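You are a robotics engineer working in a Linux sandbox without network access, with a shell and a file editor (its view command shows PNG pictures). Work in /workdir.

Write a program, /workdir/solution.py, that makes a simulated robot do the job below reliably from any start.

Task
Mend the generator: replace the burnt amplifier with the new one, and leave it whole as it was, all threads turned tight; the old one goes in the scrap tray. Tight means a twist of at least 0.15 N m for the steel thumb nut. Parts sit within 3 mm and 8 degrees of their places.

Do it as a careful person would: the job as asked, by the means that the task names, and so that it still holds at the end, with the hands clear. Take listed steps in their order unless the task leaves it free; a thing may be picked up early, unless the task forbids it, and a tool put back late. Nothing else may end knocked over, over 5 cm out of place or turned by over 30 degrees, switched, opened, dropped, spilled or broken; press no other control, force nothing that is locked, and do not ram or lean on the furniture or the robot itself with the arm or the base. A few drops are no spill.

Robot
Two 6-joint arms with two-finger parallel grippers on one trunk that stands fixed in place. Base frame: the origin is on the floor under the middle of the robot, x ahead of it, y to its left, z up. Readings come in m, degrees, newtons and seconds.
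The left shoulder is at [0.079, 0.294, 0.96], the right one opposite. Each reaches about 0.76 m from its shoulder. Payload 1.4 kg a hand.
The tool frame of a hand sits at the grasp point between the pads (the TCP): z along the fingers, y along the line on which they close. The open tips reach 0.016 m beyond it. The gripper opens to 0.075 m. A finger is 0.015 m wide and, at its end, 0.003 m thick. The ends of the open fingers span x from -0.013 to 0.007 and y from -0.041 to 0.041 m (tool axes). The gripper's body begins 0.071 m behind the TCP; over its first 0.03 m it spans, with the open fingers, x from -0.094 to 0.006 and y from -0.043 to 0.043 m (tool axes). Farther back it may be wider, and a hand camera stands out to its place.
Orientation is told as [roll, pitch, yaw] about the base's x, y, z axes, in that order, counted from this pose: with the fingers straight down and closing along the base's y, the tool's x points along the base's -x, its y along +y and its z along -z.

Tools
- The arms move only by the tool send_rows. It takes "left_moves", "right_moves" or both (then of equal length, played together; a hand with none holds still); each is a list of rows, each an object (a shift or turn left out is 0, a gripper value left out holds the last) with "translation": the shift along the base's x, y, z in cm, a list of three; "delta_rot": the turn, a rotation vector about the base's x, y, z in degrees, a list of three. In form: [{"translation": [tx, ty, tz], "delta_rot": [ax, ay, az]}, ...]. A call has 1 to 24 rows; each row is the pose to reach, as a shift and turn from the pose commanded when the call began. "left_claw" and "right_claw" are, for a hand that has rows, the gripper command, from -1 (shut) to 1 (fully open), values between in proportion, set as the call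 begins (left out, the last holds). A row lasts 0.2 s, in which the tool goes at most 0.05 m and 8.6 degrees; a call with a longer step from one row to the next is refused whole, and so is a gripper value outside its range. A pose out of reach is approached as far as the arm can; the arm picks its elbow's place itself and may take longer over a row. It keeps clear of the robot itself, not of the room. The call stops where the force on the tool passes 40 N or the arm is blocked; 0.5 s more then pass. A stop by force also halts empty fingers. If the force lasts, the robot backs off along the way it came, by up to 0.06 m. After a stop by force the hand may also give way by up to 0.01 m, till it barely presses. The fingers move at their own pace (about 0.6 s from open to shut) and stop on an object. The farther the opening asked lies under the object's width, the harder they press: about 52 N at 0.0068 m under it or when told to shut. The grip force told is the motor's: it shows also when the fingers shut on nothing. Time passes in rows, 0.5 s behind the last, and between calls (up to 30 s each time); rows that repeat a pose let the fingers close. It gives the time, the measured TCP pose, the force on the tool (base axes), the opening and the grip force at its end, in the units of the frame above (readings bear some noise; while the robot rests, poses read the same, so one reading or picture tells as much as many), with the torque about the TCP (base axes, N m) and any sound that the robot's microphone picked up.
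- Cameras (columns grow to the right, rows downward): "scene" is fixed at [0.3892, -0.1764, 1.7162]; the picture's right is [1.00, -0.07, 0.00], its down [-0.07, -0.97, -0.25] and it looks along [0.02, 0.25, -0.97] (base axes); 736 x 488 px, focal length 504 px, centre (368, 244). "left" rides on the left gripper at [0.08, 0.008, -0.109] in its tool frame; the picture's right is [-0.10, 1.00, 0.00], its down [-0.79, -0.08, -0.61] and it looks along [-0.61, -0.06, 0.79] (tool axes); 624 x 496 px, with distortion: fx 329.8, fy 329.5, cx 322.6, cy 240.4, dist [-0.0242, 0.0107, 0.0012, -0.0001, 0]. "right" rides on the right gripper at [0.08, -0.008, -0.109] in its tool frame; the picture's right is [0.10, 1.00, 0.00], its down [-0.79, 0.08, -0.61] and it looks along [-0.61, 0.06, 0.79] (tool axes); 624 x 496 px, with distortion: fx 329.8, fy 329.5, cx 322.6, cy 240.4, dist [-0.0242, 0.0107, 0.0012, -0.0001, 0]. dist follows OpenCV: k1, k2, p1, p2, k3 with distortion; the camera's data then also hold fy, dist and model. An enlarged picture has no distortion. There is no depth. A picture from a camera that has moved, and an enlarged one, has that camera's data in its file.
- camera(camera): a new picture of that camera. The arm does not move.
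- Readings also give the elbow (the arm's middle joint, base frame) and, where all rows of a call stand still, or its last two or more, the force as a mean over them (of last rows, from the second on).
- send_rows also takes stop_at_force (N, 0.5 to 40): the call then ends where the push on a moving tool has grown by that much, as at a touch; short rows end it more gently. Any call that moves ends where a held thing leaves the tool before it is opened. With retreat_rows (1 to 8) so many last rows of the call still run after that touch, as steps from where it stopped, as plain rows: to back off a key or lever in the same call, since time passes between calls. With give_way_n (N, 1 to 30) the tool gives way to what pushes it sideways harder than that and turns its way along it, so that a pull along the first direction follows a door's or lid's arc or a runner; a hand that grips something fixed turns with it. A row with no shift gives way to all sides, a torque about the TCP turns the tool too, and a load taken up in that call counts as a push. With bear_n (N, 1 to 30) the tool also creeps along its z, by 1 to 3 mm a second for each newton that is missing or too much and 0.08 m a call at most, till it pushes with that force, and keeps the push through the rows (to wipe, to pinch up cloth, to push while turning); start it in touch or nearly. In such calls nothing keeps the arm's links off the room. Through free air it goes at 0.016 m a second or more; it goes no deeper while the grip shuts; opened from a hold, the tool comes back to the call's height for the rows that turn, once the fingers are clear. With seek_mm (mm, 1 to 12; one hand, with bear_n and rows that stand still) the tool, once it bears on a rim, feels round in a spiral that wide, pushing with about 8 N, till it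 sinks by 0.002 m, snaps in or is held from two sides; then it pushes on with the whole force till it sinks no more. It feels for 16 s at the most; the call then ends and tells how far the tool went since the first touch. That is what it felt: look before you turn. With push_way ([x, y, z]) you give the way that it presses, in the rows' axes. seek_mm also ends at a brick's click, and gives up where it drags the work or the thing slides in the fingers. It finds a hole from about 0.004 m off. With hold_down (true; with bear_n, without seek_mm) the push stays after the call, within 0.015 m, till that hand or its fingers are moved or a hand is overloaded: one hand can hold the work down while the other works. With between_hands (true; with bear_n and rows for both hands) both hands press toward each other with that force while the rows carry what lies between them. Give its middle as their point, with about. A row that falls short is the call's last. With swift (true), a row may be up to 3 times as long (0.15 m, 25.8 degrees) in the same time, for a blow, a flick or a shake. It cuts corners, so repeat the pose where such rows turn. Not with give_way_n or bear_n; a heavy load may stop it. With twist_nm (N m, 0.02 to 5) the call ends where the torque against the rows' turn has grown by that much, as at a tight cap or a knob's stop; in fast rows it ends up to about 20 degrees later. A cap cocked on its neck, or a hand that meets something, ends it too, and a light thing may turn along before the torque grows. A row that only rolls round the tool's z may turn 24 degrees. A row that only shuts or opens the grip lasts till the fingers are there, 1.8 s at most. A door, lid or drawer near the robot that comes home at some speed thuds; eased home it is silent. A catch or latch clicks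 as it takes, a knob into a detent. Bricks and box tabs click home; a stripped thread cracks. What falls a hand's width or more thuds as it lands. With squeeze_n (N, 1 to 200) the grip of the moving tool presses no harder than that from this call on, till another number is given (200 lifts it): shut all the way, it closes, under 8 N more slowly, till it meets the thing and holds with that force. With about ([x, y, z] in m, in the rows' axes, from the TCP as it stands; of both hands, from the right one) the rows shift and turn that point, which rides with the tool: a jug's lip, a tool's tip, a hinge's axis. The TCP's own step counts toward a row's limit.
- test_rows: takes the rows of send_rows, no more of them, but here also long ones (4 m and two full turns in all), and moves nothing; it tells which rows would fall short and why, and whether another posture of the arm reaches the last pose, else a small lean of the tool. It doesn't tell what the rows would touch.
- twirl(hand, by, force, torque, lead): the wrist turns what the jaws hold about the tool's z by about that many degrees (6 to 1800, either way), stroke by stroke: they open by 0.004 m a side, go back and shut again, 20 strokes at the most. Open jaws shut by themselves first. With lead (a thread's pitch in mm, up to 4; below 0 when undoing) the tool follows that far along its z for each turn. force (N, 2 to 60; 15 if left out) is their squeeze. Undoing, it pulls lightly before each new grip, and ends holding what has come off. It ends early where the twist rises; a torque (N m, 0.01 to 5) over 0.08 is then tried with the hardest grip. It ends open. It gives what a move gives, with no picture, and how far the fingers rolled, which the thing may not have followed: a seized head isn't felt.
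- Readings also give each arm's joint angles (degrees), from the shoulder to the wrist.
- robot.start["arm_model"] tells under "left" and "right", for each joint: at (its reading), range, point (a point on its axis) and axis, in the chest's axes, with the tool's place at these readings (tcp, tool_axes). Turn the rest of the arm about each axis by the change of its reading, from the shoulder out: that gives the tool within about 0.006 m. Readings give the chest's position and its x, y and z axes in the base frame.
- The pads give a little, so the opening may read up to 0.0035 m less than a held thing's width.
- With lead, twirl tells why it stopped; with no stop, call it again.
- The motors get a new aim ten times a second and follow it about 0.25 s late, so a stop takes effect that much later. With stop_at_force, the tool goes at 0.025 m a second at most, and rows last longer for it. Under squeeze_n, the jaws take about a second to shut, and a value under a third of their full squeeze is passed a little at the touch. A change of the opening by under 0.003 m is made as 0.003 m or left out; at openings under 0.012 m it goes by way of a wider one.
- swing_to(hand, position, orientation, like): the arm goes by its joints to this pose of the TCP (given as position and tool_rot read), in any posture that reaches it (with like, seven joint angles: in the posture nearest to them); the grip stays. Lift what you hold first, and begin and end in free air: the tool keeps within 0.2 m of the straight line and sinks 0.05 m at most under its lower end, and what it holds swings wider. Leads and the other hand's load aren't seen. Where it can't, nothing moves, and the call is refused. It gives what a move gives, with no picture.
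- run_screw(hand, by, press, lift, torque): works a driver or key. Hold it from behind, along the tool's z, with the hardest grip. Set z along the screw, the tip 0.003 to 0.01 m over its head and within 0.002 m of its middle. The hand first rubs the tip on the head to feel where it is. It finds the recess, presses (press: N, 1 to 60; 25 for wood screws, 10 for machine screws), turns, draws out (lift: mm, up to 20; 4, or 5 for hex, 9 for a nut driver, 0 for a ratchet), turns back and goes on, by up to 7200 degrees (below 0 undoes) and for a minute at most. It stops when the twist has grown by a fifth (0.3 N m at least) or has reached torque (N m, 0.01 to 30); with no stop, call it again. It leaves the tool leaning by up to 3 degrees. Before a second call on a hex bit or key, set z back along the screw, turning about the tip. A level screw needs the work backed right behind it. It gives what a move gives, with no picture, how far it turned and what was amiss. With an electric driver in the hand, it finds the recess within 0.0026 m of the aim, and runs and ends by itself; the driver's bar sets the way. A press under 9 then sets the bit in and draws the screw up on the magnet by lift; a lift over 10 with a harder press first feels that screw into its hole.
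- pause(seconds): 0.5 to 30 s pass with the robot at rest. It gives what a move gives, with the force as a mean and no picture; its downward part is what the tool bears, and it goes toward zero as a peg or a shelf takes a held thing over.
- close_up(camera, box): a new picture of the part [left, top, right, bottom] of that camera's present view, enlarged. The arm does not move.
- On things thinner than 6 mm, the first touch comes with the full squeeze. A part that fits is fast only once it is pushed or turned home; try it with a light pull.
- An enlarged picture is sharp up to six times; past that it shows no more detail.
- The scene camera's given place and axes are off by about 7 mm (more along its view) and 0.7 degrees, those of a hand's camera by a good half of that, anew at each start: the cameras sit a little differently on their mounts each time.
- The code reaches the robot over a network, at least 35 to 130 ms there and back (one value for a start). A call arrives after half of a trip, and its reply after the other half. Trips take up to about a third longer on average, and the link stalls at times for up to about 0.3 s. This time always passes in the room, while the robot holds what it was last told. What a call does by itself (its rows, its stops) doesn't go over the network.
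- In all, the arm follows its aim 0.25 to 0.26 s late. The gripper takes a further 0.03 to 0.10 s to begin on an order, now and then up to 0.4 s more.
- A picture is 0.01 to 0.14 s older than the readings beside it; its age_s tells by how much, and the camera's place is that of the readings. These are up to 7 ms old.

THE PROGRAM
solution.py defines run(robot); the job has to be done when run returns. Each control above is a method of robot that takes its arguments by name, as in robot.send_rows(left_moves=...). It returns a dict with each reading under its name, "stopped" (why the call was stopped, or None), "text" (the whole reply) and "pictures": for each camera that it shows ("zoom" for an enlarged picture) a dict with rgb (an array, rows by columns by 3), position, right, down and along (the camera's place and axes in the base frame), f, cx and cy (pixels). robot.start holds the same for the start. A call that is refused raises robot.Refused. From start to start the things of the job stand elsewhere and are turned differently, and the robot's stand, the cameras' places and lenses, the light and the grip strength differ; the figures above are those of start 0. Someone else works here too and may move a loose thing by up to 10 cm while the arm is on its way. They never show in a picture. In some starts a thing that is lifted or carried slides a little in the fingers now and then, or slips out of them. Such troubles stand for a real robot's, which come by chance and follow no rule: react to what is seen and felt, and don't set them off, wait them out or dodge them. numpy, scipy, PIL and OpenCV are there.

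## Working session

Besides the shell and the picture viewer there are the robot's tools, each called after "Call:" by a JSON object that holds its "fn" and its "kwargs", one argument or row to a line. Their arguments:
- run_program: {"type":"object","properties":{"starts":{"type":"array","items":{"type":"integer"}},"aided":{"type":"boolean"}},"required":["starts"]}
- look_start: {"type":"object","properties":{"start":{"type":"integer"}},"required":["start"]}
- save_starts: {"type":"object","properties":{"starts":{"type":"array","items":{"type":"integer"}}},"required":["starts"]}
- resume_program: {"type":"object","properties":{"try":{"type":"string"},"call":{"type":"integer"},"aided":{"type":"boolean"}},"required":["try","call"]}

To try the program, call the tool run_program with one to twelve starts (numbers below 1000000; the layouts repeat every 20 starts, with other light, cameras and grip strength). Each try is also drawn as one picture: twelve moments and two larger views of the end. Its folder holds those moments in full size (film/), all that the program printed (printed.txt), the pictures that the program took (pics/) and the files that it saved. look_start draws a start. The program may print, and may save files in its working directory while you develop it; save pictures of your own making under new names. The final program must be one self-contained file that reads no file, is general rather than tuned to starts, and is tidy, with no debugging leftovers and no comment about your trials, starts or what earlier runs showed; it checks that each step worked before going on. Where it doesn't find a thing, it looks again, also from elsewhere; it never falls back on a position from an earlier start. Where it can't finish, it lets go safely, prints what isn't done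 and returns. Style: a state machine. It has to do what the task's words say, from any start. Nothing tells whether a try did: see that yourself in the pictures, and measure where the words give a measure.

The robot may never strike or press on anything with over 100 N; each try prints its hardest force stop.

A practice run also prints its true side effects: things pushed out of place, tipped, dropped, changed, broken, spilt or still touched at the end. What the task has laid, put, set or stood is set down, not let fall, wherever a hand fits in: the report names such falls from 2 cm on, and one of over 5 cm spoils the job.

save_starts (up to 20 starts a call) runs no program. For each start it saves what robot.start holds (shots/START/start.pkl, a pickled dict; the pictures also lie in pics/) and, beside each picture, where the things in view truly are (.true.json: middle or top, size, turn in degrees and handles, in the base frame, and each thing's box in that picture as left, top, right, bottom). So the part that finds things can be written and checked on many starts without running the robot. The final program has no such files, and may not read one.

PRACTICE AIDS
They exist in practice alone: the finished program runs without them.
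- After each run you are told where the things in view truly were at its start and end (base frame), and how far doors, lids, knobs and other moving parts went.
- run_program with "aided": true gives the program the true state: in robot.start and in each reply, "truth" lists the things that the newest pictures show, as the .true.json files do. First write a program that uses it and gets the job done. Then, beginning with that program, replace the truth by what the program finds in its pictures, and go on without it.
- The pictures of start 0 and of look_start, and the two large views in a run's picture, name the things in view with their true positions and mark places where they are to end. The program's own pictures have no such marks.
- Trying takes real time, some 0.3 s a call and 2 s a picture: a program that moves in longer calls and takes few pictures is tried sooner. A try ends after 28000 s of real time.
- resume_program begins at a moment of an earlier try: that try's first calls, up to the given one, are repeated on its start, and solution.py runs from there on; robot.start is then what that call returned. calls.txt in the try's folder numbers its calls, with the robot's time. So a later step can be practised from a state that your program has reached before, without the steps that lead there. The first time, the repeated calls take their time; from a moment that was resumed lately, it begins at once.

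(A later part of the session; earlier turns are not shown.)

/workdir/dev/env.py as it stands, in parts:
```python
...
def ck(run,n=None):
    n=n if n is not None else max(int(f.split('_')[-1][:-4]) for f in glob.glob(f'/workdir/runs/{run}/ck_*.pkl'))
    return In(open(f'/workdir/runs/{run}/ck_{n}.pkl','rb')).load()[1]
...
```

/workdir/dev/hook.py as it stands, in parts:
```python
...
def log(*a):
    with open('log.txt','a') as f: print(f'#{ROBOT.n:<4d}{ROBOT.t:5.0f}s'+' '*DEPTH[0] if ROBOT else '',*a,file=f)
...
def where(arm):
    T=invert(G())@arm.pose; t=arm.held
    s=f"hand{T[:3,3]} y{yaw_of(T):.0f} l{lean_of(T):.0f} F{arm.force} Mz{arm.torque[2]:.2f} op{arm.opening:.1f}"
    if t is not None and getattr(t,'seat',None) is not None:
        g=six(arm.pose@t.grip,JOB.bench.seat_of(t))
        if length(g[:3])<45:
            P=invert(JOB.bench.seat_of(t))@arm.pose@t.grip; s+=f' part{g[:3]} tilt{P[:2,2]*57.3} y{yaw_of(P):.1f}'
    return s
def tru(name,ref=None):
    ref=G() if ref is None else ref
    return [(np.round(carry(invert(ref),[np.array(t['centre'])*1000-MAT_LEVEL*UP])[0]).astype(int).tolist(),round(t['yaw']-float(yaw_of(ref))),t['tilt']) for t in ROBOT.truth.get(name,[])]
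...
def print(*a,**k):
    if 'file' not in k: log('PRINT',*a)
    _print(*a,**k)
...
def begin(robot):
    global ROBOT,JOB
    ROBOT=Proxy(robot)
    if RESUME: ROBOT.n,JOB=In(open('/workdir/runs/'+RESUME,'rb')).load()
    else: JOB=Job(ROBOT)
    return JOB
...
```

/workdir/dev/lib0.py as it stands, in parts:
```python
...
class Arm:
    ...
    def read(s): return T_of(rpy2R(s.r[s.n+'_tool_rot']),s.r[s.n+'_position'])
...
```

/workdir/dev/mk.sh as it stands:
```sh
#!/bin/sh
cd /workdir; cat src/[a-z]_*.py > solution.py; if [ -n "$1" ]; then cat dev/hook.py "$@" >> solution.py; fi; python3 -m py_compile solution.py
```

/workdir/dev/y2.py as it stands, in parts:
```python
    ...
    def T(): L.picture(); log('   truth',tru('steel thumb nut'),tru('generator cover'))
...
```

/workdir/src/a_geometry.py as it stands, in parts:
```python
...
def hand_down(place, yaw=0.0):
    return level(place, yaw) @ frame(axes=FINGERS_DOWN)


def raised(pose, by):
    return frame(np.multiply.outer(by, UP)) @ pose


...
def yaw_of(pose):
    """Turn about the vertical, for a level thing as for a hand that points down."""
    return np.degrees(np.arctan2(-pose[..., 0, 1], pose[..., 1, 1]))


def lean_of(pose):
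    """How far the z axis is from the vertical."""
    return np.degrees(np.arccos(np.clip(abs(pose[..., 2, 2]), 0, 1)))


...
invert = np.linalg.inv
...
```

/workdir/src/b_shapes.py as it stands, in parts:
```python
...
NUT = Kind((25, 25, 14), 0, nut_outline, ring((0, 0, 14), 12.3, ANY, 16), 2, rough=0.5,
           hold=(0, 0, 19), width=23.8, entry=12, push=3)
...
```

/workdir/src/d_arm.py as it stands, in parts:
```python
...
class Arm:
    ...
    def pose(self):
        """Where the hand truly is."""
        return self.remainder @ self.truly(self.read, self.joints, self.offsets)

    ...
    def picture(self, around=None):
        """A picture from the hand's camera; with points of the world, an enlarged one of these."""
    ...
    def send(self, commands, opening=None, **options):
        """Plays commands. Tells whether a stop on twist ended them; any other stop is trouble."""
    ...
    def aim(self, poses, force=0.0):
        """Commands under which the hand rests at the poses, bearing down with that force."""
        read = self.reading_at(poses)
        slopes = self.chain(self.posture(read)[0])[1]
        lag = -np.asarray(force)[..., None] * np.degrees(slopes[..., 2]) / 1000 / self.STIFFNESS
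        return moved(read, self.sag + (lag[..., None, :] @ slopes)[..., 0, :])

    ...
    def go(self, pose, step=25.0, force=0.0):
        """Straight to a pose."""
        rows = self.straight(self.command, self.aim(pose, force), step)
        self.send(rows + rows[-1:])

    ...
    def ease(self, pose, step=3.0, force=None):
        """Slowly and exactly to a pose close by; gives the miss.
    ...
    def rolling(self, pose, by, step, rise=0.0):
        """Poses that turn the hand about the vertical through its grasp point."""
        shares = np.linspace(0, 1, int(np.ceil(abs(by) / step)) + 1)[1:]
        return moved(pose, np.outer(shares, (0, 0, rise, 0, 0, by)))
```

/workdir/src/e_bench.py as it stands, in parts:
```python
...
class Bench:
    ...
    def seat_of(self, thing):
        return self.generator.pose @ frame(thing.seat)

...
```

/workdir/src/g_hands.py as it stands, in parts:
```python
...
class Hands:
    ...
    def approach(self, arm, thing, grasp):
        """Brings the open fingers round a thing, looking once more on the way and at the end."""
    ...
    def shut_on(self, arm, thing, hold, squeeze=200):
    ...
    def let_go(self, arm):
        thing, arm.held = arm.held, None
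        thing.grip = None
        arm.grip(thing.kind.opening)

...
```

```bash
cd /workdir; sed -n '/unscrew right/,$p' runs/018_start6/log.txt | cut -c1-200 | head -50; grep -n "left the tool" runs/018_start*/log.txt | cut -c1-250
```

```text
#112   254s ===== unscrew right nut
#112   254s unscrew right nut
#114   260s  send: hand[57.5 27.6 78.8] y-98 l0 F[-2.9  2.  -0.2] Mz-0.02 op41.4
#115   260s  sight l surprise [ 0.1 -2.5  0.1  0.1 -0.1 -0.2] 
#116   263s  send: hand[58.1 27.6 78.8] y-98 l0 F[-0.3  0.1  0.1] Mz0.00 op41.4
#117   267s  send: hand[58.6 27.3 58.3] y-98 l0 F[ 1.7 -1.2 -0.6] Mz-0.06 op41.4
#118   267s  sight l surprise [-0.3  0.3 -0.   0.   0.2 -0. ] 
#119   269s  send: hand[57.7 28.5 58. ] y-98 l0 F[-0.5  1.3 -0.3] Mz0.05 op23.7
#119   269s  shut_on: hand[57.7 28.5 58. ] y-98 l0 F[-0.5  1.3 -0.3] Mz0.05 op23.7 part[-0.3  0.5  0.1] tilt[0.1 0.2] y-98.1
#120   273s  send: hand[58.7 27.8 60.3] y133 l1 F[ 3.1 -1.1 -4.4] Mz-0.06 op23.7 part[ 0.7 -0.3  2.4] tilt[0.  0.5] y133.1
#121   278s  send: hand[57.9 29.5 56.6] y-98 l0 F[ 0.5  0.  -0.2] Mz0.00 op41.8
#122   281s  send: hand[56.7 28.9 56.6] y-98 l0 F[ 2.5 -1.2  0.6] Mz-0.01 op41.8
#123   283s  send: hand[56.3 27.5 56.6] y-98 l0 F[-3.   1.6 -1.1] Mz-0.01 op41.8
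#124   286s  send: hand[58.1 27.6 58.3] y-98 l0 F[-1.   0.4  0.6] Mz0.01 op41.8
#125   288s  send: hand[58.2 28.1 59.6] y-98 l0 F[ 1.8 -1.1  1.6] Mz0.07 op23.7
#125   288s  shut_on: hand[58.2 28.1 59.6] y-98 l0 F[ 1.8 -1.1  1.6] Mz0.07 op23.7 part[0.2 0.5 1.3] tilt[ 0.1 -0.1] y-98.1
#126   292s  send: hand[59.2 26.8 61.2] y133 l1 F[-4.5  1.4 -4.9] Mz-0.04 op23.7 part[ 1.3 -1.5  2.8] tilt[0.4 0.4] y133.2
#127   297s  send: hand[59.9 28.3 58.5] y-98 l0 F[ 0.8 -0.7 -1.5] Mz-0.01 op41.4
#128   300s  send: hand[58.3 28.1 58.4] y-98 l0 F[ 3.2 -0.5  0. ] Mz0.01 op41.4
#129   301s  send: hand[58.2 27.9 58.3] y-98 l0 F[ 0.6 -1.5 -0.1] Mz-0.01 op23.7
#129   301s  shut_on: hand[58.2 27.9 58.3] y-98 l0 F[ 0.6 -1.5 -0.1] Mz-0.01 op23.7 part[ 0.2 -0.2 -0.1] tilt[0.  0.1] y-97.9
#130   305s  send: hand[59.  27.3 60.3] y133 l0 F[ 1.  -0.5 -6.5] Mz-0.03 op23.7 part[ 0.9 -0.7  1.9] tilt[0.2 0.4] y133.4
#131   311s  send: hand[58.6 27.4 59.1] y-98 l0 F[ 1.5 -0.4 -0.4] Mz0.00 op41.8
#132   312s  send: hand[58.7 28.6 58.8] y-98 l0 F[ 2.5 -1.7  1.6] Mz-0.05 op23.7
#132   312s  shut_on: hand[58.7 28.6 58.8] y-98 l0 F[ 2.5 -1.7  1.6] Mz-0.05 op23.7 part[ 0.8  1.1 -0.3] tilt[0.1 0. ] y-98.1
#133   317s  send: hand[59.6 27.9 60.8] y133 l0 F[ 0.2  0.  -4.6] Mz-0.02 op23.7 part[ 1.9 -0.6  1.7] tilt[0.2 0.4] y133.3
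#134   322s  send: hand[57.2 27.6 59.1] y-98 l0 F[-1.7  0.5 -0.8] Mz0.00 op41.8
#135   324s  send: hand[58.3 28.  59.2] y-98 l0 F[-0.6  0.1  0. ] Mz0.01 op23.7
#135   324s  shut_on: hand[58.3 28.  59.2] y-98 l0 F[-0.6  0.1  0. ] Mz0.01 op23.7 part[0.4 0.5 0.1] tilt[-0.1  0.1] y-98.2
#136   328s  send: hand[59.6 27.7 61.1] y133 l0 F[ 1.9 -0.9 -4.4] Mz-0.04 op23.7 part[ 2.  -0.8  1.9] tilt[-0.   0.4] y133.4
#137   333s  send: hand[57.7 27.8 59.8] y-98 l0 F[ 1.  -0.3 -0.3] Mz-0.04 op41.4
#138   335s  send: hand[58.8 27.9 59.7] y-98 l0 F[ 0.3 -0.3 -0.6] Mz0.00 op23.7
#138   335s  shut_on: hand[58.8 27.9 59.7] y-98 l0 F[ 0.3 -0.3 -0.6] Mz0.00 op23.7 part[ 0.9  0.1 -0.1] tilt[-0.1  0.1] y-98.3
#139   339s  send: hand[59.6 27.7 61.4] y134 l0 F[ 1.9 -0.8 -4.5] Mz-0.04 op23.7 part[ 1.8 -0.6  1.6] tilt[-0.1  0.3] y133.6
#140   344s  send: hand[57.6 27.5 59.4] y-98 l0 F[-0.6  0.9 -0.8] Mz-0.02 op41.8
#141   346s  send: hand[59.  27.6 59.4] y-98 l0 F[-0.4  0.2  0.2] Mz-0.02 op24.1
#141   346s  shut_on: hand[59.  27.6 59.4] y-98 l0 F[-0.4  0.2  0.2] Mz-0.02 op24.1 part[ 1.1  0.2 -0. ] tilt[-0.1  0.1] y-98.3
#142   350s  send: hand[59.5 28.  61.3] y134 l0 F[-0.7  0.2 -3.3] Mz-0.05 op24.1 part[ 1.9 -0.5  1.9] tilt[0.  0.2] y133.5
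#143   356s  send: hand[56.7 28.1 59.2] y-98 l0 F[-1.9  1.7 -1.4] Mz0.03 op41.8
#144   358s  send: hand[59.1 27.9 61.8] y-98 l0 F[-2.1 -0.3  0.2] Mz0.01 op41.8
#145   360s  send: hand[58.5 29.  61.5] y-98 l0 F[-3.3  1.4  0.5] Mz0.01 op24.1
#145   360s  shut_on: hand[58.5 29.  61.5] y-98 l0 F[-3.3  1.4  0.5] Mz0.01 op24.1 part[ 0.6  0.9 -0.3] tilt[-0.1  0.1] y-98.0
#146   364s  send: hand[59.5 28.9 64.1] y133 l0 F[ 6.2 -1.1 -3.5] Mz-0.09 op24.1 part[1.5 1.  2.3] tilt[-0.2 -0.1] y133.3
#147   369s  send: hand[58.  27.5 60.8] y-98 l0 F[-0.7  0.9 -0.5] Mz-0.03 op41.8
#148   371s  send: hand[58.5 27.7 60.3] y-98 l0 F[-0.7 -1.2  0.5] Mz0.03 op23.7
#148   371s  shut_on: hand[58.5 27.7 60.3] y-98 l0 F[-0.7 -1.2  0.5] Mz0.03 op23.7 part[ 0.6  0.1 -0.5] tilt[-0.1  0.2] y-98.2
#149   375s  send: hand[58.6 29.6 62.4] y134 l0 F[-0.4  1.2 -5.7] Mz-0.03 op23.7 part[0.9 1.3 1.6] tilt[ 0.1 -0.2] y133.6
#150   380s  send: hand[58.7 29.  63.5] y-98 l0 F[ 1.6 -1.5 -0.1] Mz-0.01 op41.4
#151   382s  send: hand[59.3 28.1 63.6] y-98 l0 F[0.3 0.1 0.5] Mz0.01 op23.7
#151   382s  shut_on: hand[59.3 28.1 63.6] y-98 l0 F[0.3 0.1 0.5] Mz0.01 op23.7 part[ 1.2 -0.9  0.1] tilt[-0.1 -0.1] y-98.2
runs/018_start0/log.txt:95:#98    239s  !! stopped in row 12 (left hand): the held thing left the tool; the commanded pose is now the measured one
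runs/018_start0/log.txt:96:#98    239s PRINT Trouble in 'undo the nuts': the left arm stopped: stopped in row 12 (left hand): the held thing left the tool; the commanded pose is now the measured one.
runs/018_start0/log.txt:149:#139   378s  !! stopped in row 15 (left hand): the held thing left the tool; the commanded pose is now the measured one
runs/018_start0/log.txt:150:#139   378s PRINT Trouble in 'undo the nuts': the left arm stopped: stopped in row 15 (left hand): the held thing left the tool; the commanded pose is now the measured one.
runs/018_start6/log.txt:152:#152   387s  !! stopped in row 17 (left hand): the held thing left the tool; the commanded pose is now the measured one
runs/018_start6/log.txt:153:#152   387s PRINT Trouble in 'undo the nuts': the left arm stopped: stopped in row 17 (left hand): the held thing left the tool; the commanded pose is now the measured one.
runs/018_start6/log.txt:167:#164   417s  !! stopped in row 8 (left hand): the held thing left the tool; the commanded pose is now the measured one
runs/018_start6/log.txt:168:#164   417s PRINT Trouble in 'undo the nuts': the left arm stopped: stopped in row 8 (left hand): the held thing left the tool; the commanded pose is now the measured one.
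```

```bash
cd /workdir; ls runs/018_start6 runs/018_start6/film | head -60; sed -n 145,156p runs/018_start6/calls.txt | cut -c1-400
```

```text
runs/018_start6:
calls.txt
ck_0.pkl
ck_112.pkl
ck_152.pkl
ck_153.pkl
ck_165.pkl
ck_33.pkl
ck_48.pkl
ck_71.pkl
film
film.png
log.txt
pics
printed.txt
seen
solution.py

runs/018_start6/film:
00_0s.png
01_18s.png
02_36s.png
03_61s.png
04_90s.png
05_117s.png
06_142s.png
07_188s.png
08_235s.png
09_297s.png
10_355s.png
11_422s.png
145 359.9 s send_rows
146 363.9 s send_rows
147 369.4 s send_rows
148 371.0 s send_rows
149 375.1 s send_rows
150 380.5 s send_rows
151 382.1 s send_rows
152 386.7 s send_rows
153 387.9 s send_rows
154 393.6 s send_rows
155 398.5 s send_rows
156 398.6 s camera
```

```bash
cd /workdir; sed -n '150,175p' runs/018_start6/log.txt | cut -c1-200; echo; sed -n '86,100p;138,152p' runs/018_start0/log.txt | cut -c1-200; grep -n -B8 -A8 "^.*lay L" runs/018_start6/log.txt | sed -n 30,70p | cut -c1-200
```

```text
#151   382s  send: hand[59.3 28.1 63.6] y-98 l0 F[0.3 0.1 0.5] Mz0.01 op23.7
#151   382s  shut_on: hand[59.3 28.1 63.6] y-98 l0 F[0.3 0.1 0.5] Mz0.01 op23.7 part[ 1.2 -0.9  0.1] tilt[-0.1 -0.1] y-98.2
#152   387s  !! stopped in row 17 (left hand): the held thing left the tool; the commanded pose is now the measured one
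#152   387s PRINT Trouble in 'undo the nuts': the left arm stopped: stopped in row 17 (left hand): the held thing left the tool; the commanded pose is now the measured one.
#152   387s ===== UNDO_NUTS
#153   388s ===== unscrew right nut
#153   388s unscrew right nut
#155   398s  send: hand[61.8 25.6 85.2] y-98 l1 F[ 0.7  0.4 -0.1] Mz0.06 op42.2
#156   398s  sight l surprise [-1.2  2.  -4.5  1.   1.5  1.4] 
#157   402s  send: hand[60.1 26.  59.5] y-98 l1 F[-1.7  0.4  0.3] Mz-0.03 op42.2
#158   405s  send: hand[59.3 26.4 60.1] y-98 l1 F[-1.1  1.7  0. ] Mz0.00 op42.2
#159   407s  send: hand[59.2 26.6 59.6] y-98 l0 F[-1.7  1.3  0.6] Mz0.02 op42.2
#160   407s  sight l surprise [-0.5 -1.3 -0.3  0.2  0.1 -0. ] 
#161   410s  send: hand[59.1 26.8 58.1] y-98 l0 F[ 2.8 -1.8 -0.3] Mz-0.04 op42.2
#162   412s  send: hand[59.  28.  57.8] y-98 l0 F[-2.3  1.1  1. ] Mz-0.01 op42.2
#163   414s  send: hand[58.  27.9 58.3] y-98 l0 F[ 1.2 -1.6 -0.2] Mz0.00 op23.7
#163   414s  shut_on: hand[58.  27.9 58.3] y-98 l0 F[ 1.2 -1.6 -0.2] Mz0.00 op23.7 part[-0.  -0.3  0.4] tilt[ 0.1 -0.3] y-98.1
#164   417s  !! stopped in row 8 (left hand): the held thing left the tool; the commanded pose is now the measured one
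#164   417s PRINT Trouble in 'undo the nuts': the left arm stopped: stopped in row 8 (left hand): the held thing left the tool; the commanded pose is now the measured one.
#165   422s ===== END

#92    218s  send: hand[-58.3  28.3  61.6] y-95 l0 F[-2.   1.2  0. ] Mz0.00 op23.8
#92    218s  shut_on: hand[-58.3  28.3  61.6] y-95 l0 F[-2.   1.2  0. ] Mz0.00 op23.8 part[-0.2  0.5 -0.1] tilt[-0.1  0.3] y-95.5
#93    222s  send: hand[-57.   26.8  62.6] y140 l1 F[-0.4 -0.2 -4.7] Mz-0.10 op23.8 part[ 1.3 -1.7  0.8] tilt[-0.3  0.9] y140.0
#94    228s  send: hand[-57.7  28.   62.5] y-96 l0 F[ 1.7 -1.6 -1. ] Mz0.01 op41.8
#95    229s  send: hand[-58.5  29.   62.5] y-95 l0 F[-2.6  2.   0. ] Mz0.07 op23.8
#95    229s  shut_on: hand[-58.5  29.   62.5] y-95 l0 F[-2.6  2.   0. ] Mz0.07 op23.8 part[-0.6  0.9 -0. ] tilt[0.1 0.1] y-95.4
#96    234s  send: hand[-55.4  27.   68.6] y140 l1 F[-0.2  0.8 -1.4] Mz-0.02 op23.8 part[ 2.9 -1.3  6.1] tilt[-0.7  0.7] y140.2
#97    235s  send: hand[-51.9  28.4  70.9] y140 l2 F[ 0.6  0.1 -1.4] Mz0.01 op23.8 part[6.9 0.3 8.4] tilt[-1.8  0.4] y140.2
#97    235s lay L G[ 54 101   0]y106l0
#98    239s  !! stopped in row 12 (left hand): the held thing left the tool; the commanded pose is now the measured one
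#98    239s PRINT Trouble in 'undo the nuts': the left arm stopped: stopped in row 12 (left hand): the held thing left the tool; the commanded pose is now the measured one.
#98    239s ===== UNDO_NUTS
#99    240s ===== unscrew right nut
#99    240s unscrew right nut
#101   250s  send: hand[57.5 28.9 82.2] y-100 l0 F[-0.5  0.7  0.4] Mz0.01 op41.8
#131   350s  send: hand[57.  27.7 62. ] y-101 l0 F[ 0.1  0.9 -0.3] Mz0.01 op41.8
#132   352s  send: hand[57.9 29.  62.1] y-101 l0 F[-2.8  1.6 -0.2] Mz0.04 op23.5
#132   352s  shut_on: hand[57.9 29.  62.1] y-101 l0 F[-2.8  1.6 -0.2] Mz0.04 op23.5 part[-0.   1.4  0.1] tilt[ 0. -0.] y-100.6
#133   356s  send: hand[58.7 28.1 63.8] y133 l0 F[ 3.7 -0.4 -4.9] Mz-0.06 op23.5 part[ 1.  -0.2  1.8] tilt[0. 0.] y132.7
#134   361s  send: hand[58.3 28.7 62.5] y-100 l0 F[ 0.3 -0.4 -0.1] Mz0.04 op41.5
#135   363s  send: hand[58.1 27.2 62.1] y-101 l0 F[-1.1 -0.2 -0.1] Mz0.01 op23.8
#135   363s  shut_on: hand[58.1 27.2 62.1] y-101 l0 F[-1.1 -0.2 -0.1] Mz0.01 op23.8 part[-0.2 -1.5 -0.4] tilt[ 0.2 -0. ] y-100.6
#136   367s  send: hand[54.9 31.5 63.4] y132 l1 F[ 1.9  1.7 -3.3] Mz-0.04 op23.2 part[-4.   4.3  0.9] tilt[ 0.9 -0.6] y132.5
#137   372s  send: hand[57.1 28.  63.1] y-100 l0 F[-1.2  1.6 -0.5] Mz0.01 op41.2
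#138   374s  send: hand[57.9 28.4 63.5] y-101 l0 F[ 1.9 -1.6  0.8] Mz0.03 op23.8
#138   374s  shut_on: hand[57.9 28.4 63.5] y-101 l0 F[ 1.9 -1.6  0.8] Mz0.03 op23.8 part[-0.1  0.5  0.4] tilt[ 0. -0.] y-100.6
#139   378s  !! stopped in row 15 (left hand): the held thing left the tool; the commanded pose is now the measured one
#139   378s PRINT Trouble in 'undo the nuts': the left arm stopped: stopped in row 15 (left hand): the held thing left the tool; the commanded pose is now the measured one.
#140   382s ===== END
95-#103   234s  send: hand[-57.8  27.9  61.8] y-94 l0 F[-0.7  0.2 -0.4] Mz0.04 op41.8
96-#104   235s  send: hand[-59.4  27.5  61.7] y-94 l1 F[0.2 0.  0.8] Mz0.00 op23.7
97-#104   235s  shut_on: hand[-59.4  27.5  61.7] y-94 l1 F[0.2 0.  0.8] Mz0.00 op23.7 part[-1.6 -0.4 -0.1] tilt[ 0.5 -0. ] y-94.2
98-#105   240s  send: hand[-58.   27.2  66.2] y141 l1 F[ 0.9  0.5 -1.3] Mz-0.02 op23.7 part[ 0.  -1.1  4.4] tilt[0.2 0.5] y141.1
99-#106   240s  send: hand[-58.   27.2  66. ] y141 l1 F[-0.4  1.  -2.3] Mz-0.06 op23.7 part[ 0.  -1.1  4.3] tilt[0.2 0.7] y141.2
100:#106   240s lay L G[-93 -94   0]y-16l0
101-#109   248s  regard: True m=0.68 s=0.76 grip[-1.1 -0.  19.4] tilt[ 1.  -0.1] moved[ 0.6 -1.1  3.4 -0.8 -0.6 -0. ]
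102-#112   254s ===== unscrew right nut
103-#112   254s unscrew right nut
104-#114   260s  send: hand[57.5 27.6 78.8] y-98 l0 F[-2.9  2.  -0.2] Mz-0.02 op41.4
105-#115   260s  sight l surprise [ 0.1 -2.5  0.1  0.1 -0.1 -0.2] 
106-#116   263s  send: hand[58.1 27.6 78.8] y-98 l0 F[-0.3  0.1  0.1] Mz0.00 op41.4
107-#117   267s  send: hand[58.6 27.3 58.3] y-98 l0 F[ 1.7 -1.2 -0.6] Mz-0.06 op41.4
108-#118   267s  sight l surprise [-0.3  0.3 -0.   0.   0.2 -0. ] 
```

```bash
cd /workdir; cat > /tmp/q.py <<'E'
exec(open('/workdir/dev/env.py').read())
for run,n in (('018_start6',152),('018_start6',165),('018_start0',98),('018_start0',140)):
    try: j=ck(run,n)
    except Exception as e: print(run,n,e); continue
    L=j.bench.arms[0]; T=invert(j.bench.generator.pose)@L.pose
    print(run,n,T[:3,3],yaw_of(T),lean_of(T),L.opening,L.force,L.torque*100,L.joints)
E
python3 /tmp/q.py; ls runs/018_start0/ck*; cat runs/018_start0/printed.txt | tail -30 | cut -c1-300; sed -n 1,3p runs/018_start6/printed.txt
```

```text
018_start6 152 [46.9 42.1 64.7] 134.53694844422887 3.6398822565196185 0.0 [ 4.5 -1.7 -0.8] [ 2.  4. -4.] [ 19.4  45.4  80.1  55.6  91.4 110.1]
018_start6 165 [-411.8   81.8  205.3] 93.76511339742983 2.1775439861351185 0.0 [1.1 1.2 1.1] [-3.  0.  3.] [-55.9  -2.9 116.7  68.3  87.7  -7.4]
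018_start0 98 [ 58.5 100.8  44.5] 106.04087276607396 1.1099637995937033 0.0 [ 0.2 -0.3  0.2] [ 1. -2. -3.] [14.2 59.2 60.3 62.9 87.2 76.1]
018_start0 140 [-393.8  104.9  208.8] 94.83617554884493 0.44055206371266975 0.0 [2.1 1.  0.1] [4. 1. 2.] [-49.2  -2.6 114.1  72.3  88.    1.5]
runs/018_start0/ck_0.pkl
runs/018_start0/ck_140.pkl
runs/018_start0/ck_24.pkl
runs/018_start0/ck_36.pkl
runs/018_start0/ck_60.pkl
runs/018_start0/ck_98.pkl
runs/018_start0/ck_99.pkl
Trouble in 'undo the nuts': the left arm stopped: stopped in row 12 (left hand): the held thing left the tool; the commanded pose is now the measured one.
Trouble in 'undo the nuts': the left arm stopped: stopped in row 15 (left hand): the held thing left the tool; the commanded pose is now the measured one.
Trouble in 'undo the nuts': the left arm stopped: stopped in row 17 (left hand): the held thing left the tool; the commanded pose is now the measured one.
Trouble in 'undo the nuts': the left arm stopped: stopped in row 8 (left hand): the held thing left the tool; the commanded pose is now the measured one.
```

```bash
cd /workdir; grep -l twirl dev/*.py runs/*/calls.txt old/*/* 2>/dev/null; grep -n "twirl" dev/*.py | cut -c1-260; grep -c "shut_on" runs/018_start0/log.txt; sed -n '/#99 .*unscrew right/,/#139/p' runs/018_start0/log.txt | grep -E "y13[0-9] " | cut -c1-160; ls notes* 2>/dev/null
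```

```text
dev/e7.py
runs/009_start5/calls.txt
dev/e7.py:20:        L.call('twirl',by=-360,force=30,lead=-1); L.show('twirl'); log(L.q)
24
#106   259s  send: hand[59.8 26.7 59.4] y133 l1 F[ 3.3 -1.3 -5.6] Mz-0.01 op23.5 part[ 1.6 -1.4  1.2] tilt[0.  0.6] y132.7
#112   278s  send: hand[58.9 28.  59.1] y132 l0 F[ 2.  -2.4 -4. ] Mz-0.07 op23.5 part[ 0.9 -0.1  1.3] tilt[0.4 0.1] y132.4
#115   289s  send: hand[58.9 26.9 59.2] y132 l0 F[ 2.9 -0.7 -4.5] Mz-0.08 op23.8 part[ 1.1 -1.4  1.1] tilt[0.2 0.2] y132.4
#118   300s  send: hand[58.9 27.3 60.9] y132 l0 F[ 0.4  1.1 -4.2] Mz-0.06 op23.5 part[ 1.  -0.9  1.3] tilt[0.2 0.2] y132.3
#121   311s  send: hand[59.2 27.5 60.9] y133 l0 F[ 1.4 -0.3 -6.2] Mz-0.03 op23.8 part[ 1.  -0.4  1.9] tilt[0.2 0.2] y132.6
#124   322s  send: hand[58.9 27.9 60.4] y133 l0 F[ 4.1 -0.9 -3.4] Mz0.00 op23.8 part[0.6 0.4 1. ] tilt[-0.1  0. ] y132.8
#127   333s  send: hand[59.2 27.1 63.3] y132 l0 F[ 2.5  0.1 -4.6] Mz-0.09 op23.5 part[ 0.9 -0.8  1.5] tilt[0.2 0.2] y132.4
#130   345s  send: hand[59.1 28.1 61.8] y133 l0 F[ 1.7  0.1 -6.5] Mz-0.03 op23.8 part[ 1.1 -0.   1.7] tilt[0.  0.3] y132.7
#133   356s  send: hand[58.7 28.1 63.8] y133 l0 F[ 3.7 -0.4 -4.9] Mz-0.06 op23.5 part[ 1.  -0.2  1.8] tilt[0. 0.] y132.7
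#136   367s  send: hand[54.9 31.5 63.4] y132 l1 F[ 1.9  1.7 -3.3] Mz-0.04 op23.2 part[-4.   4.3  0.9] tilt[ 0.9 -0.6] y132.5
```

```bash
cd /workdir; cat dev/e7.py; cat runs/009_start5/log.txt | cut -c1-260 | head -60; cat runs/009_start5/calls.txt | tail -12
```

```text
def grab(L,K,yaw,parts,op):
    L.go(down(K+[0,0,.03],yaw),claw=op,hold=1); L.settle(down(K+[0,0,.022],yaw),3); L.look(parts)
    L.ease(*L.delta(down(K,yaw))); L.show('down'); L.settle(down(K,yaw),2); L.look(parts)
def lay(L,p,yaw,op):
    L.go(down([p[0],p[1],.11],yaw),hold=1); L.go(down(p+np.array([0,0,.015]),yaw),hold=1); L.settle(down(p+np.array([0,0,.01]),yaw),2)
    for i in range(3): L.ease((0,0,-.006)); L.show('lay')
    L.rel(claw=op,n=2); L.show('open'); L.robot.camera(camera='left'); L.rel((0,0,.09))
def run(robot):
    L,R,Tbg=setup(robot); parts=set(ALLP)
    for s in (-1,1):
        K=np.array([.03*s,-.028,.058])
        grab(L,K,20,parts,.036)
        L.rel(claw=0,n=1); L.show('shut')
        L.rel((0,0,.05),step=.005); L.show('pull'); parts.discard(('knob',s)); L.look(parts)
        lay(L,[-.15,-.06+s*.025,.018],20,.036)
    K=np.array([-.058,.028,.058])
    grab(L,K,20,parts,.04)
    szoom(robot,Tbg[:3,3]+[0,0,.04],.08)
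    for i in range(4):
        L.call('twirl',by=-360,force=30,lead=-1); L.show('twirl'); log(L.q)
        r=robot.camera(camera='left'); log(tr(r,Tbg,'steel thumb nut'),tr(r,Tbg,'generator case'))
        if L.op<.027: break
    szoom(robot,Tbg[:3,3]+[0,0,.04],.08)
look  221 surprise [-3.95  1.19 -0.49] [-1.1  -0.    7.07] at [  1.29   6.7  161.11] [-1.22 -0.88 11.28]
look  235 surprise [ 0.7  -1.18 -0.15] [ 0.18  0.32 -0.35] at [ -3.19  -2.19 106.66] [ 0.25  2.12 48.53]
look  239 surprise [-3.25  1.19 -0.73] [0.14 0.25 0.4 ] at [ -3.67   6.08 120.3 ] [ -1.31   0.61 -48.14]
  settle [  2.9    2.52 -10.23] [-0.66  0.61  1.05]
  settle [-1.4   0.62 -4.93] [0.22 0.52 0.05]
  settle [-1.6   1.22 -2.53] [0.34 0.33 0.06]
look  192 surprise [0.65 0.9  0.8 ] [-0.03 -0.   -0.35] at [-27.37 -26.74  83.3 ] [-0.1  -0.47 19.59]
down     t=22 p=[-30.38 -28.08  57.27] r=[-0.08  0.14 20.09] F=[1.7, -2.0, -0.2] M=[-0.01, -0.01, 0.01] op=0.036 g=0.1 
  settle [ 1.4  -1.12  1.63] [-0.38 -0.3  -0.2 ]
  settle [ 0.7  -0.62  1.53] [-0.19 -0.19  0.  ]
look  149 surprise [ 0.44 -0.06 -0.23] [ 0.04 -0.12  0.03] at [-30.51 -28.13  56.25] [ 0.06  0.14 20.02]
shut     t=27 p=[-30.36 -28.67  56.44] r=[ 0.03  0.14 19.92] F=[-1.1, 1.4, -0.6] M=[-0.02, 0.0, 0.01] op=0.0206 g=60.1 
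pull     t=30 p=[-33.66 -28.03  97.03] r=[-0.11  1.03 20.03] F=[0.4, -0.3, -0.7] M=[-0.01, -0.02, 0.02] op=0.0206 g=60.4  heard: pop
look  146 surprise [ 0.38 -0.21 -0.52] [-0.03 -0.03 -0.04] at [-33.29 -28.25  96.51] [ 0.04  1.01 19.98]
  settle [ 3.53  1.67 -6.99] [-0.05  0.37 -0.28]
  settle [-0.97  2.17 -3.99] [ 0.54  0.36 -0.17]
lay      t=39 p=[-146.96  -85.39   26.26] r=[ 0.22 -0.65 20.18] F=[0.8, -1.1, 0.6] M=[0.06, -0.01, -0.01] op=0.0206 g=60.1 
lay      t=41 p=[-148.83  -85.55   19.11] r=[-0.07 -0.73 20.07] F=[0.1, 0.3, -0.1] M=[0.0, -0.03, 0.03] op=0.0206 g=60.1 
lay      t=43 p=[-149.22  -85.24   15.61] r=[ 0.04 -0.4  20.08] F=[-0.5, 0.0, 0.8] M=[0.03, 0.01, -0.04] op=0.0206 g=59.9 
open     t=44 p=[-149.07  -85.57   15.62] r=[-0.06 -0.42 20.07] F=[-1.3, 0.3, 0.8] M=[0.0, -0.04, -0.01] op=0.0355 g=0.1 
  settle [ -1.96   6.22 -17.26] [0.89 0.73 0.13]
  settle [ 2.84 -1.08  8.24] [-0.59 -0.71  0.22]
  settle [ 0.24 -1.38  1.04] [-0.26  0.03 -0.08]
look  146 surprise [-1.37 -0.7  -0.53] [-0.05  0.02  0.16] at [ 27.43 -27.95  78.42] [ 0.18  0.17 20.24]
down     t=57 p=[ 33.92 -26.3   67.34] r=[-0.15 -1.02 20.23] F=[2.4, -2.6, -0.7] M=[0.04, 0.04, 0.05] op=0.0355 g=0.1 
  settle [-2.19  1.03 -7.13] [ 0.45  0.13 -0.24]
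  settle [0.61 0.43 1.57] [ 0.04  0.04 -0.14]
look  118 surprise [-0.11 -0.49 -0.55] [ 0.08  0.07 -0.14] at [ 29.82 -29.27  55.89] [ 0.08  0.01 20.  ]
shut     t=62 p=[ 29.65 -28.52  56.07] r=[ 0.2  -0.06 20.  ] F=[4.1, -3.9, 0.8] M=[0.1, 0.07, 0.04] op=0.0206 g=60.2 
pull     t=64 p=[ 31.43 -28.44 111.43] r=[ 0.29 -1.17 19.9 ] F=[-1.6, 1.7, 0.4] M=[-0.07, -0.02, 0.0] op=0.0206 g=59.8  heard: pop
look  142 surprise [0.74 0.49 1.32] [-0.01 -0.3   0.01] at [ 32.17 -27.95 112.75] [ 0.02 -1.51 19.91]
  settle [ 0.64 -1.38 -6.66] [0.26 0.2  0.09]
  settle [ 0.14 -0.48 -2.86] [ 0.21  0.12 -0.31]
lay      t=74 p=[-149.68  -35.32   25.68] r=[-0.1  -0.45 20.21] F=[-0.4, -0.5, -0.5] M=[-0.02, 0.0, -0.02] op=0.0206 g=60.2 
lay      t=76 p=[-148.53  -34.35   19.18] r=[-0.08 -0.55 19.91] F=[-0.5, 0.1, 0.0] M=[0.01, 0.01, -0.03] op=0.0206 g=59.6 
lay      t=78 p=[-147.9   -34.28   15.68] r=[-0.12 -0.46 19.81] F=[1.1, -0.3, 2.5] M=[0.08, 0.01, -0.04] op=0.0206 g=59.8 
open     t=79 p=[-146.15  -37.81   16.12] r=[-1.24 -0.86 19.89] F=[-0.7, -0.9, 4.7] M=[0.06, -0.04, 0.0] op=0.0354 g=0.1 
  settle [ -1.64  -0.19 -12.56] [-0.16  0.93 -0.22]
  settle [ 0.06  0.31 -5.36] [ 0.    0.25 -0.01]
  settle [-1.04  0.11 -1.06] [0.12 0.06 0.09]
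look  153 surprise [1.   1.02 0.81] [-0.1   0.11  0.1 ] at [-56.24  29.69  81.88] [-0.15  0.01 20.02]
down     t=92 p=[-57.05  27.57  59.45] r=[-0.09 -0.22 20.02] F=[0.3, -0.4, -0.1] M=[0.0, 0.0, 0.01] op=0.0394 g=0.0 
  settle [-0.64  1.52  1.36] [ 0.11 -0.09 -0.12]
  settle [0.36 0.32 1.46] [-0.08 -0.21  0.08]
look  114 surprise [ 0.4  0.2 -0.5] [-0.16 -0.23  0.01] at [-57.69  27.74  56.04] [-0.24  0.03 19.93]
twirl    t=160 p=[-55.82  24.55  57.09] r=[ -1.03   0.15 136.14] F=[-0.6, -0.2, 0.9] M=[-0.01, 0.08, -0.04] op=0.075 g=0.1  fingers rolled: -102.0 strokes: 4
[ 29.9  32.6 104.6  43.1  90.  114.2]
[([np.float64(-58.0), np.float64(28.0), np.float64(46.0)], 53.0, 0), ([np.float64(59.0), np.float64(28.0), np.float64(46.0)], -45.0, 0)] [([np.float64(0.0), np.float64(0.0), np.float64(25.0)], -45.0, 0)]
twirl    t=189 p=[-56.01  28.5   55.45] r=[ -0.32  -0.97 137.02] F=[1.7, -1.8, 0.3] M=[0.01, -0.08, -0.19] op=0.0238 g=27.0 the arm has no room for the strokes fingers rolled: -3.0 strokes: 3 stopped: the arm has no room for the strokes
[ 29.6  32.  106.2  40.9  90.4 114.7]
[([np.float64(-58.0), np.float64(28.0), np.float64(46.0)], 54.0, 0), ([np.float64(58.0), np.float64(27.0), np.float64(46.0)], -45.0, 0)] [([np.float64(0.0), np.float64(0.0), np.float64(25.0)], -45.0, 0)]
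55 88.5 s send_rows
56 88.6 s camera
57 91.8 s send_rows
58 93.8 s send_rows
59 95.8 s send_rows
60 95.9 s camera
61 96.1 s close_up
62 159.8 s twirl
63 159.8 s camera
64 188.7 s twirl
65 188.8 s camera
66 188.9 s close_up
```

```bash
cd /workdir; cat > dev/y3.py <<'E'
RESUME='018_start6/ck_152.pkl'
def run(robot):
  try:
    job=begin(robot); B=job.bench; H=job.hands; L=B.arms[0]; nut=B.nuts[1]
    H.let_go(L); L.go(raised(L.pose,25))
    def W(tag): log(tag,where(L))
    def T(): L.picture(); log('   truth',tru('steel thumb nut')[1:],tru('generator cover'))
    H.approach(L,nut,hand_down((0,0,24),20)); T()
    H.shut_on(L,nut,hand_down(NUT.hold,20),200); K=L.pose; P=B.seat_of(nut)@hand_down((0,0,24),20)
    for trial,pull in enumerate((0,3)):
        for k in range(4):
            Q=L.rolling(P,-25,12); P=Q[-1]; L.send(list(L.aim(Q,3))); W('cw')
        T()
        for k in range(8):
            Q=L.rolling(P,20,10); P=Q[-1]; L.send(list(L.aim(Q,-pull))); W(f'ccw pull{pull}')
            if k>3: T()
            if L.pose[2,3]>K[2,3]+6: break
        if not pull:
            for k in range(2):
                Q=L.rolling(P,-30,12); P=Q[-1]; L.send(list(L.aim(Q,3))); W('cw')
            T()
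    L.ease(P,3,-3); W('pull3'); T()
  except Exception: log(traceback.format_exc())
E
dev/mk.sh dev/y3.py
```

```text
(no output)
```

Call:
{"fn": "resume_program", "kwargs": {
  "try": "018_start6",
  "call": 152,
  "aided": true
}}

```text
start 6: the program ran to its end; ended at 412 s after 17 calls; force stops 0; side effects: tg case was pushed out of place; tg nut2 is still touched; picture: runs/020_start6/film.png
truly, at the start (base frame, m): generator cover middle [0.477, 0.018, 0.79], turned -45.0 degrees; amplifier middle [0.474, -0.141, 0.756], turned -130.0 degrees; steel thumb nut middle [0.456, 0.078, 0.792], turned -45.0 degrees; steel thumb nut middle [0.538, -0.004, 0.792], turned -45.0 degrees; ribbed knob middle [0.436, 0.019, 0.794], turned -45.0 degrees; ribbed knob middle [0.479, -0.023, 0.794], turned -45.0 degrees; scrap tray top [0.615, -0.181, 0.75], turned -94.0 degrees; generator case middle [0.477, 0.018, 0.771], turned -45.0 degrees; repair work board middle [0.491, 0.032, 0.747], turned -45.0 degrees; scrap tray middle [0.615, -0.181, 0.758], turned 86.0 degrees; generator leaflet middle [0.614, 0.296, 0.873], turned -44.0 degrees
truly, at the end (base frame, m): generator cover middle [0.415, 0.116, 0.79], turned -44.0 degrees; amplifier middle [0.474, -0.141, 0.756], turned -130.0 degrees; steel thumb nut middle [0.28, 0.113, 0.753], turned -6.0 degrees; steel thumb nut middle [0.476, 0.096, 0.796], turned -82.0 degrees; ribbed knob middle [0.329, 0.049, 0.754], turned -89.0 degrees; ribbed knob middle [0.488, 0.177, 0.754], turned -30.0 degrees; generator case middle [0.414, 0.116, 0.771], turned -43.0 degrees; repair work board middle [0.491, 0.032, 0.747], turned -45.0 degrees; generator leaflet middle [0.614, 0.296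, 0.873], turned -44.0 degrees; scrap tray middle [0.615, -0.181, 0.758], turned 86.0 degrees
```

```bash
cd /workdir; cat runs/020_start6/log.txt | cut -c1-200
```

```text
#157   396s sight l surprise [ 0.8 -2.  -1.6  1.3  0.5 -0. ] 
#162   405s    truth [([37, 25, 51], 63, 0)] [([-20, -4, 44], 1, 0)]
#163   406s shut_on: hand[59.4 27.2 63.5] y19 l1 F[-4.1  2.9  0.2] Mz0.01 op23.7 part[ 0.4 -1.3  0.4] tilt[0.8 0.5] y-0.6
#164   408s cw hand[59.9 26.9 63.3] y-4 l0 F[ 8.1 -3.2  3.3] Mz0.08 op23.7 part[ 1.2 -1.2  0.1] tilt[0.  0.4] y-23.9
#165   409s cw hand[59.6 25.  63.2] y-29 l1 F[ 5.6 -2.   4.7] Mz0.04 op23.7 part[ 1.  -2.9  0. ] tilt[-0.1  0.5] y-49.3
#166   410s cw hand[58.6 24.5 63. ] y-55 l1 F[ 6.3 -2.8  3.4] Mz0.11 op23.7 part[ 0.1 -3.2 -0.2] tilt[0.1 0.8] y-74.6
#167   412s cw hand[57.  23.6 62.6] y-79 l0 F[ 1.8 -1.5  4.4] Mz0.04 op23.7 part[-1.1 -3.9 -0.5] tilt[0.1 0.4] y-99.4
#168   412s    truth [([37, 25, 50], -37, 0)] [([-20, -4, 44], 1, 0)]
#168   412s Traceback (most recent call last):
  File "solution.py", line 1558, in run
    Q=L.rolling(P,20,10); P=Q[-1]; L.send(list(L.aim(Q,-pull))); W(f'ccw pull{pull}')
                                   ~~~~~~^^^^^^^^^^^^^^^^^^^^^^
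  File "solution.py", line 1467, in g
    try: r=f(self,*a,**k)
           ~^^^^^^^^^^^^^
  File "solution.py", line 554, in send
    reply = self.robot.send_rows(**call)
  File "solution.py", line 1430, in g
    r=f(**kw); s.n+=1; s.t=r.get('time',s.t); s.last=r
           ~~~~~~~~~~~~^^
Refused: row 1 steps farther than a row can; nothing moved
```

```bash
cd /workdir; ls runs/019_start6 runs/020_start6; head -20 runs/020_start6/calls.txt | tail -3; sed -n 150,170p runs/020_start6/calls.txt;  sed -n 150,170p runs/019_start6/calls.txt; ls runs/019_start6/pics | tail -5; ls runs/020_start6/pics | tail
```

```text
runs/019_start6:
calls.txt
film
film.png
log.txt
pics
printed.txt
seen
solution.py

runs/020_start6:
calls.txt
film
film.png
log.txt
pics
printed.txt
solution.py
18 19.9 s close_up
19 20.5 s close_up
20 24.8 s send_rows
150 380.5 s send_rows
151 382.1 s send_rows
152 386.7 s send_rows
153 387.9 s send_rows
154 389.2 s send_rows
155 394.7 s send_rows
156 396.1 s send_rows
157 396.2 s camera
158 400.2 s send_rows
159 402.7 s send_rows
160 405.1 s send_rows
161 405.3 s camera
162 405.4 s camera
163 406.5 s send_rows
164 407.8 s send_rows
165 409.1 s send_rows
166 410.3 s send_rows
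167 411.6 s send_rows
168 411.7 s camera
150 380.5 s send_rows
151 382.1 s send_rows
152 386.7 s send_rows
153 387.9 s send_rows
154 389.2 s send_rows
155 394.8 s send_rows
156 397.0 s send_rows
157 397.1 s camera
158 401.0 s send_rows
159 403.5 s send_rows
160 405.9 s send_rows
161 406.1 s camera
162 408.6 s send_rows
163 411.0 s send_rows
164 413.5 s send_rows
165 413.6 s close_up
166 413.8 s camera
167 414.8 s send_rows
168 417.7 s send_rows
169 420.6 s send_rows
170 420.7 s camera
238_left.png
243_left.json
243_left.png
245_left.json
245_left.png
196_left.json
196_left.png
201_left.json
201_left.png
202_left.json
202_left.png
208_left.json
208_left.png
```

```bash
cd /workdir; sed -i 's/Q=L.rolling(P,20,10)/Q=L.rolling(P,20,7)/; s/L.rolling(P,-25,12)/L.rolling(P,-25,7)/; s/L.rolling(P,-30,12)/L.rolling(P,-30,7)/; s/    H.let_go(L); L.go(raised(L.pose,25))/    L.picture(); log(tru("generator cover")); H.let_go(L); L.picture(); log(tru("generator cover")); L.go(raised(L.pose,25)); B.sight(L,True); log(tru("generator cover"))/' dev/y3.py; dev/mk.sh dev/y3.py
```

```text
(no output)
```

Call:
{"fn": "resume_program", "kwargs": {
  "try": "018_start6",
  "call": 152,
  "aided": true
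}}

```text
start 6: the program ran to its end; ended at 452 s after 55 calls; force stops 0; side effects: tg case was pushed out of place; tg nut2 is still touched; picture: runs/021_start6/film.png
truly, at the start (base frame, m): generator cover middle [0.477, 0.018, 0.79], turned -45.0 degrees; amplifier middle [0.474, -0.141, 0.756], turned -130.0 degrees; steel thumb nut middle [0.456, 0.078, 0.792], turned -45.0 degrees; steel thumb nut middle [0.538, -0.004, 0.792], turned -45.0 degrees; ribbed knob middle [0.436, 0.019, 0.794], turned -45.0 degrees; ribbed knob middle [0.479, -0.023, 0.794], turned -45.0 degrees; scrap tray top [0.615, -0.181, 0.75], turned -94.0 degrees; generator case middle [0.477, 0.018, 0.771], turned -45.0 degrees; repair work board middle [0.491, 0.032, 0.747], turned -45.0 degrees; scrap tray middle [0.615, -0.181, 0.758], turned 86.0 degrees; generator leaflet middle [0.614, 0.296, 0.873], turned -44.0 degrees
truly, at the end (base frame, m): generator cover middle [0.416, 0.115, 0.79], turned -44.0 degrees; steel thumb nut middle [0.28, 0.113, 0.753], turned -6.0 degrees; steel thumb nut middle [0.479, 0.093, 0.804], turned 76.0 degrees; ribbed knob middle [0.329, 0.049, 0.754], turned -89.0 degrees; ribbed knob middle [0.488, 0.177, 0.754], turned -30.0 degrees; generator case middle [0.416, 0.115, 0.771], turned -43.0 degrees; repair work board middle [0.491, 0.032, 0.747], turned -45.0 degrees; generator leaflet middle [0.614, 0.296, 0.873], turned -44.0 degrees; scrap tray middle [0.615, -0.181, 0.758], turned 86.0 degrees
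```

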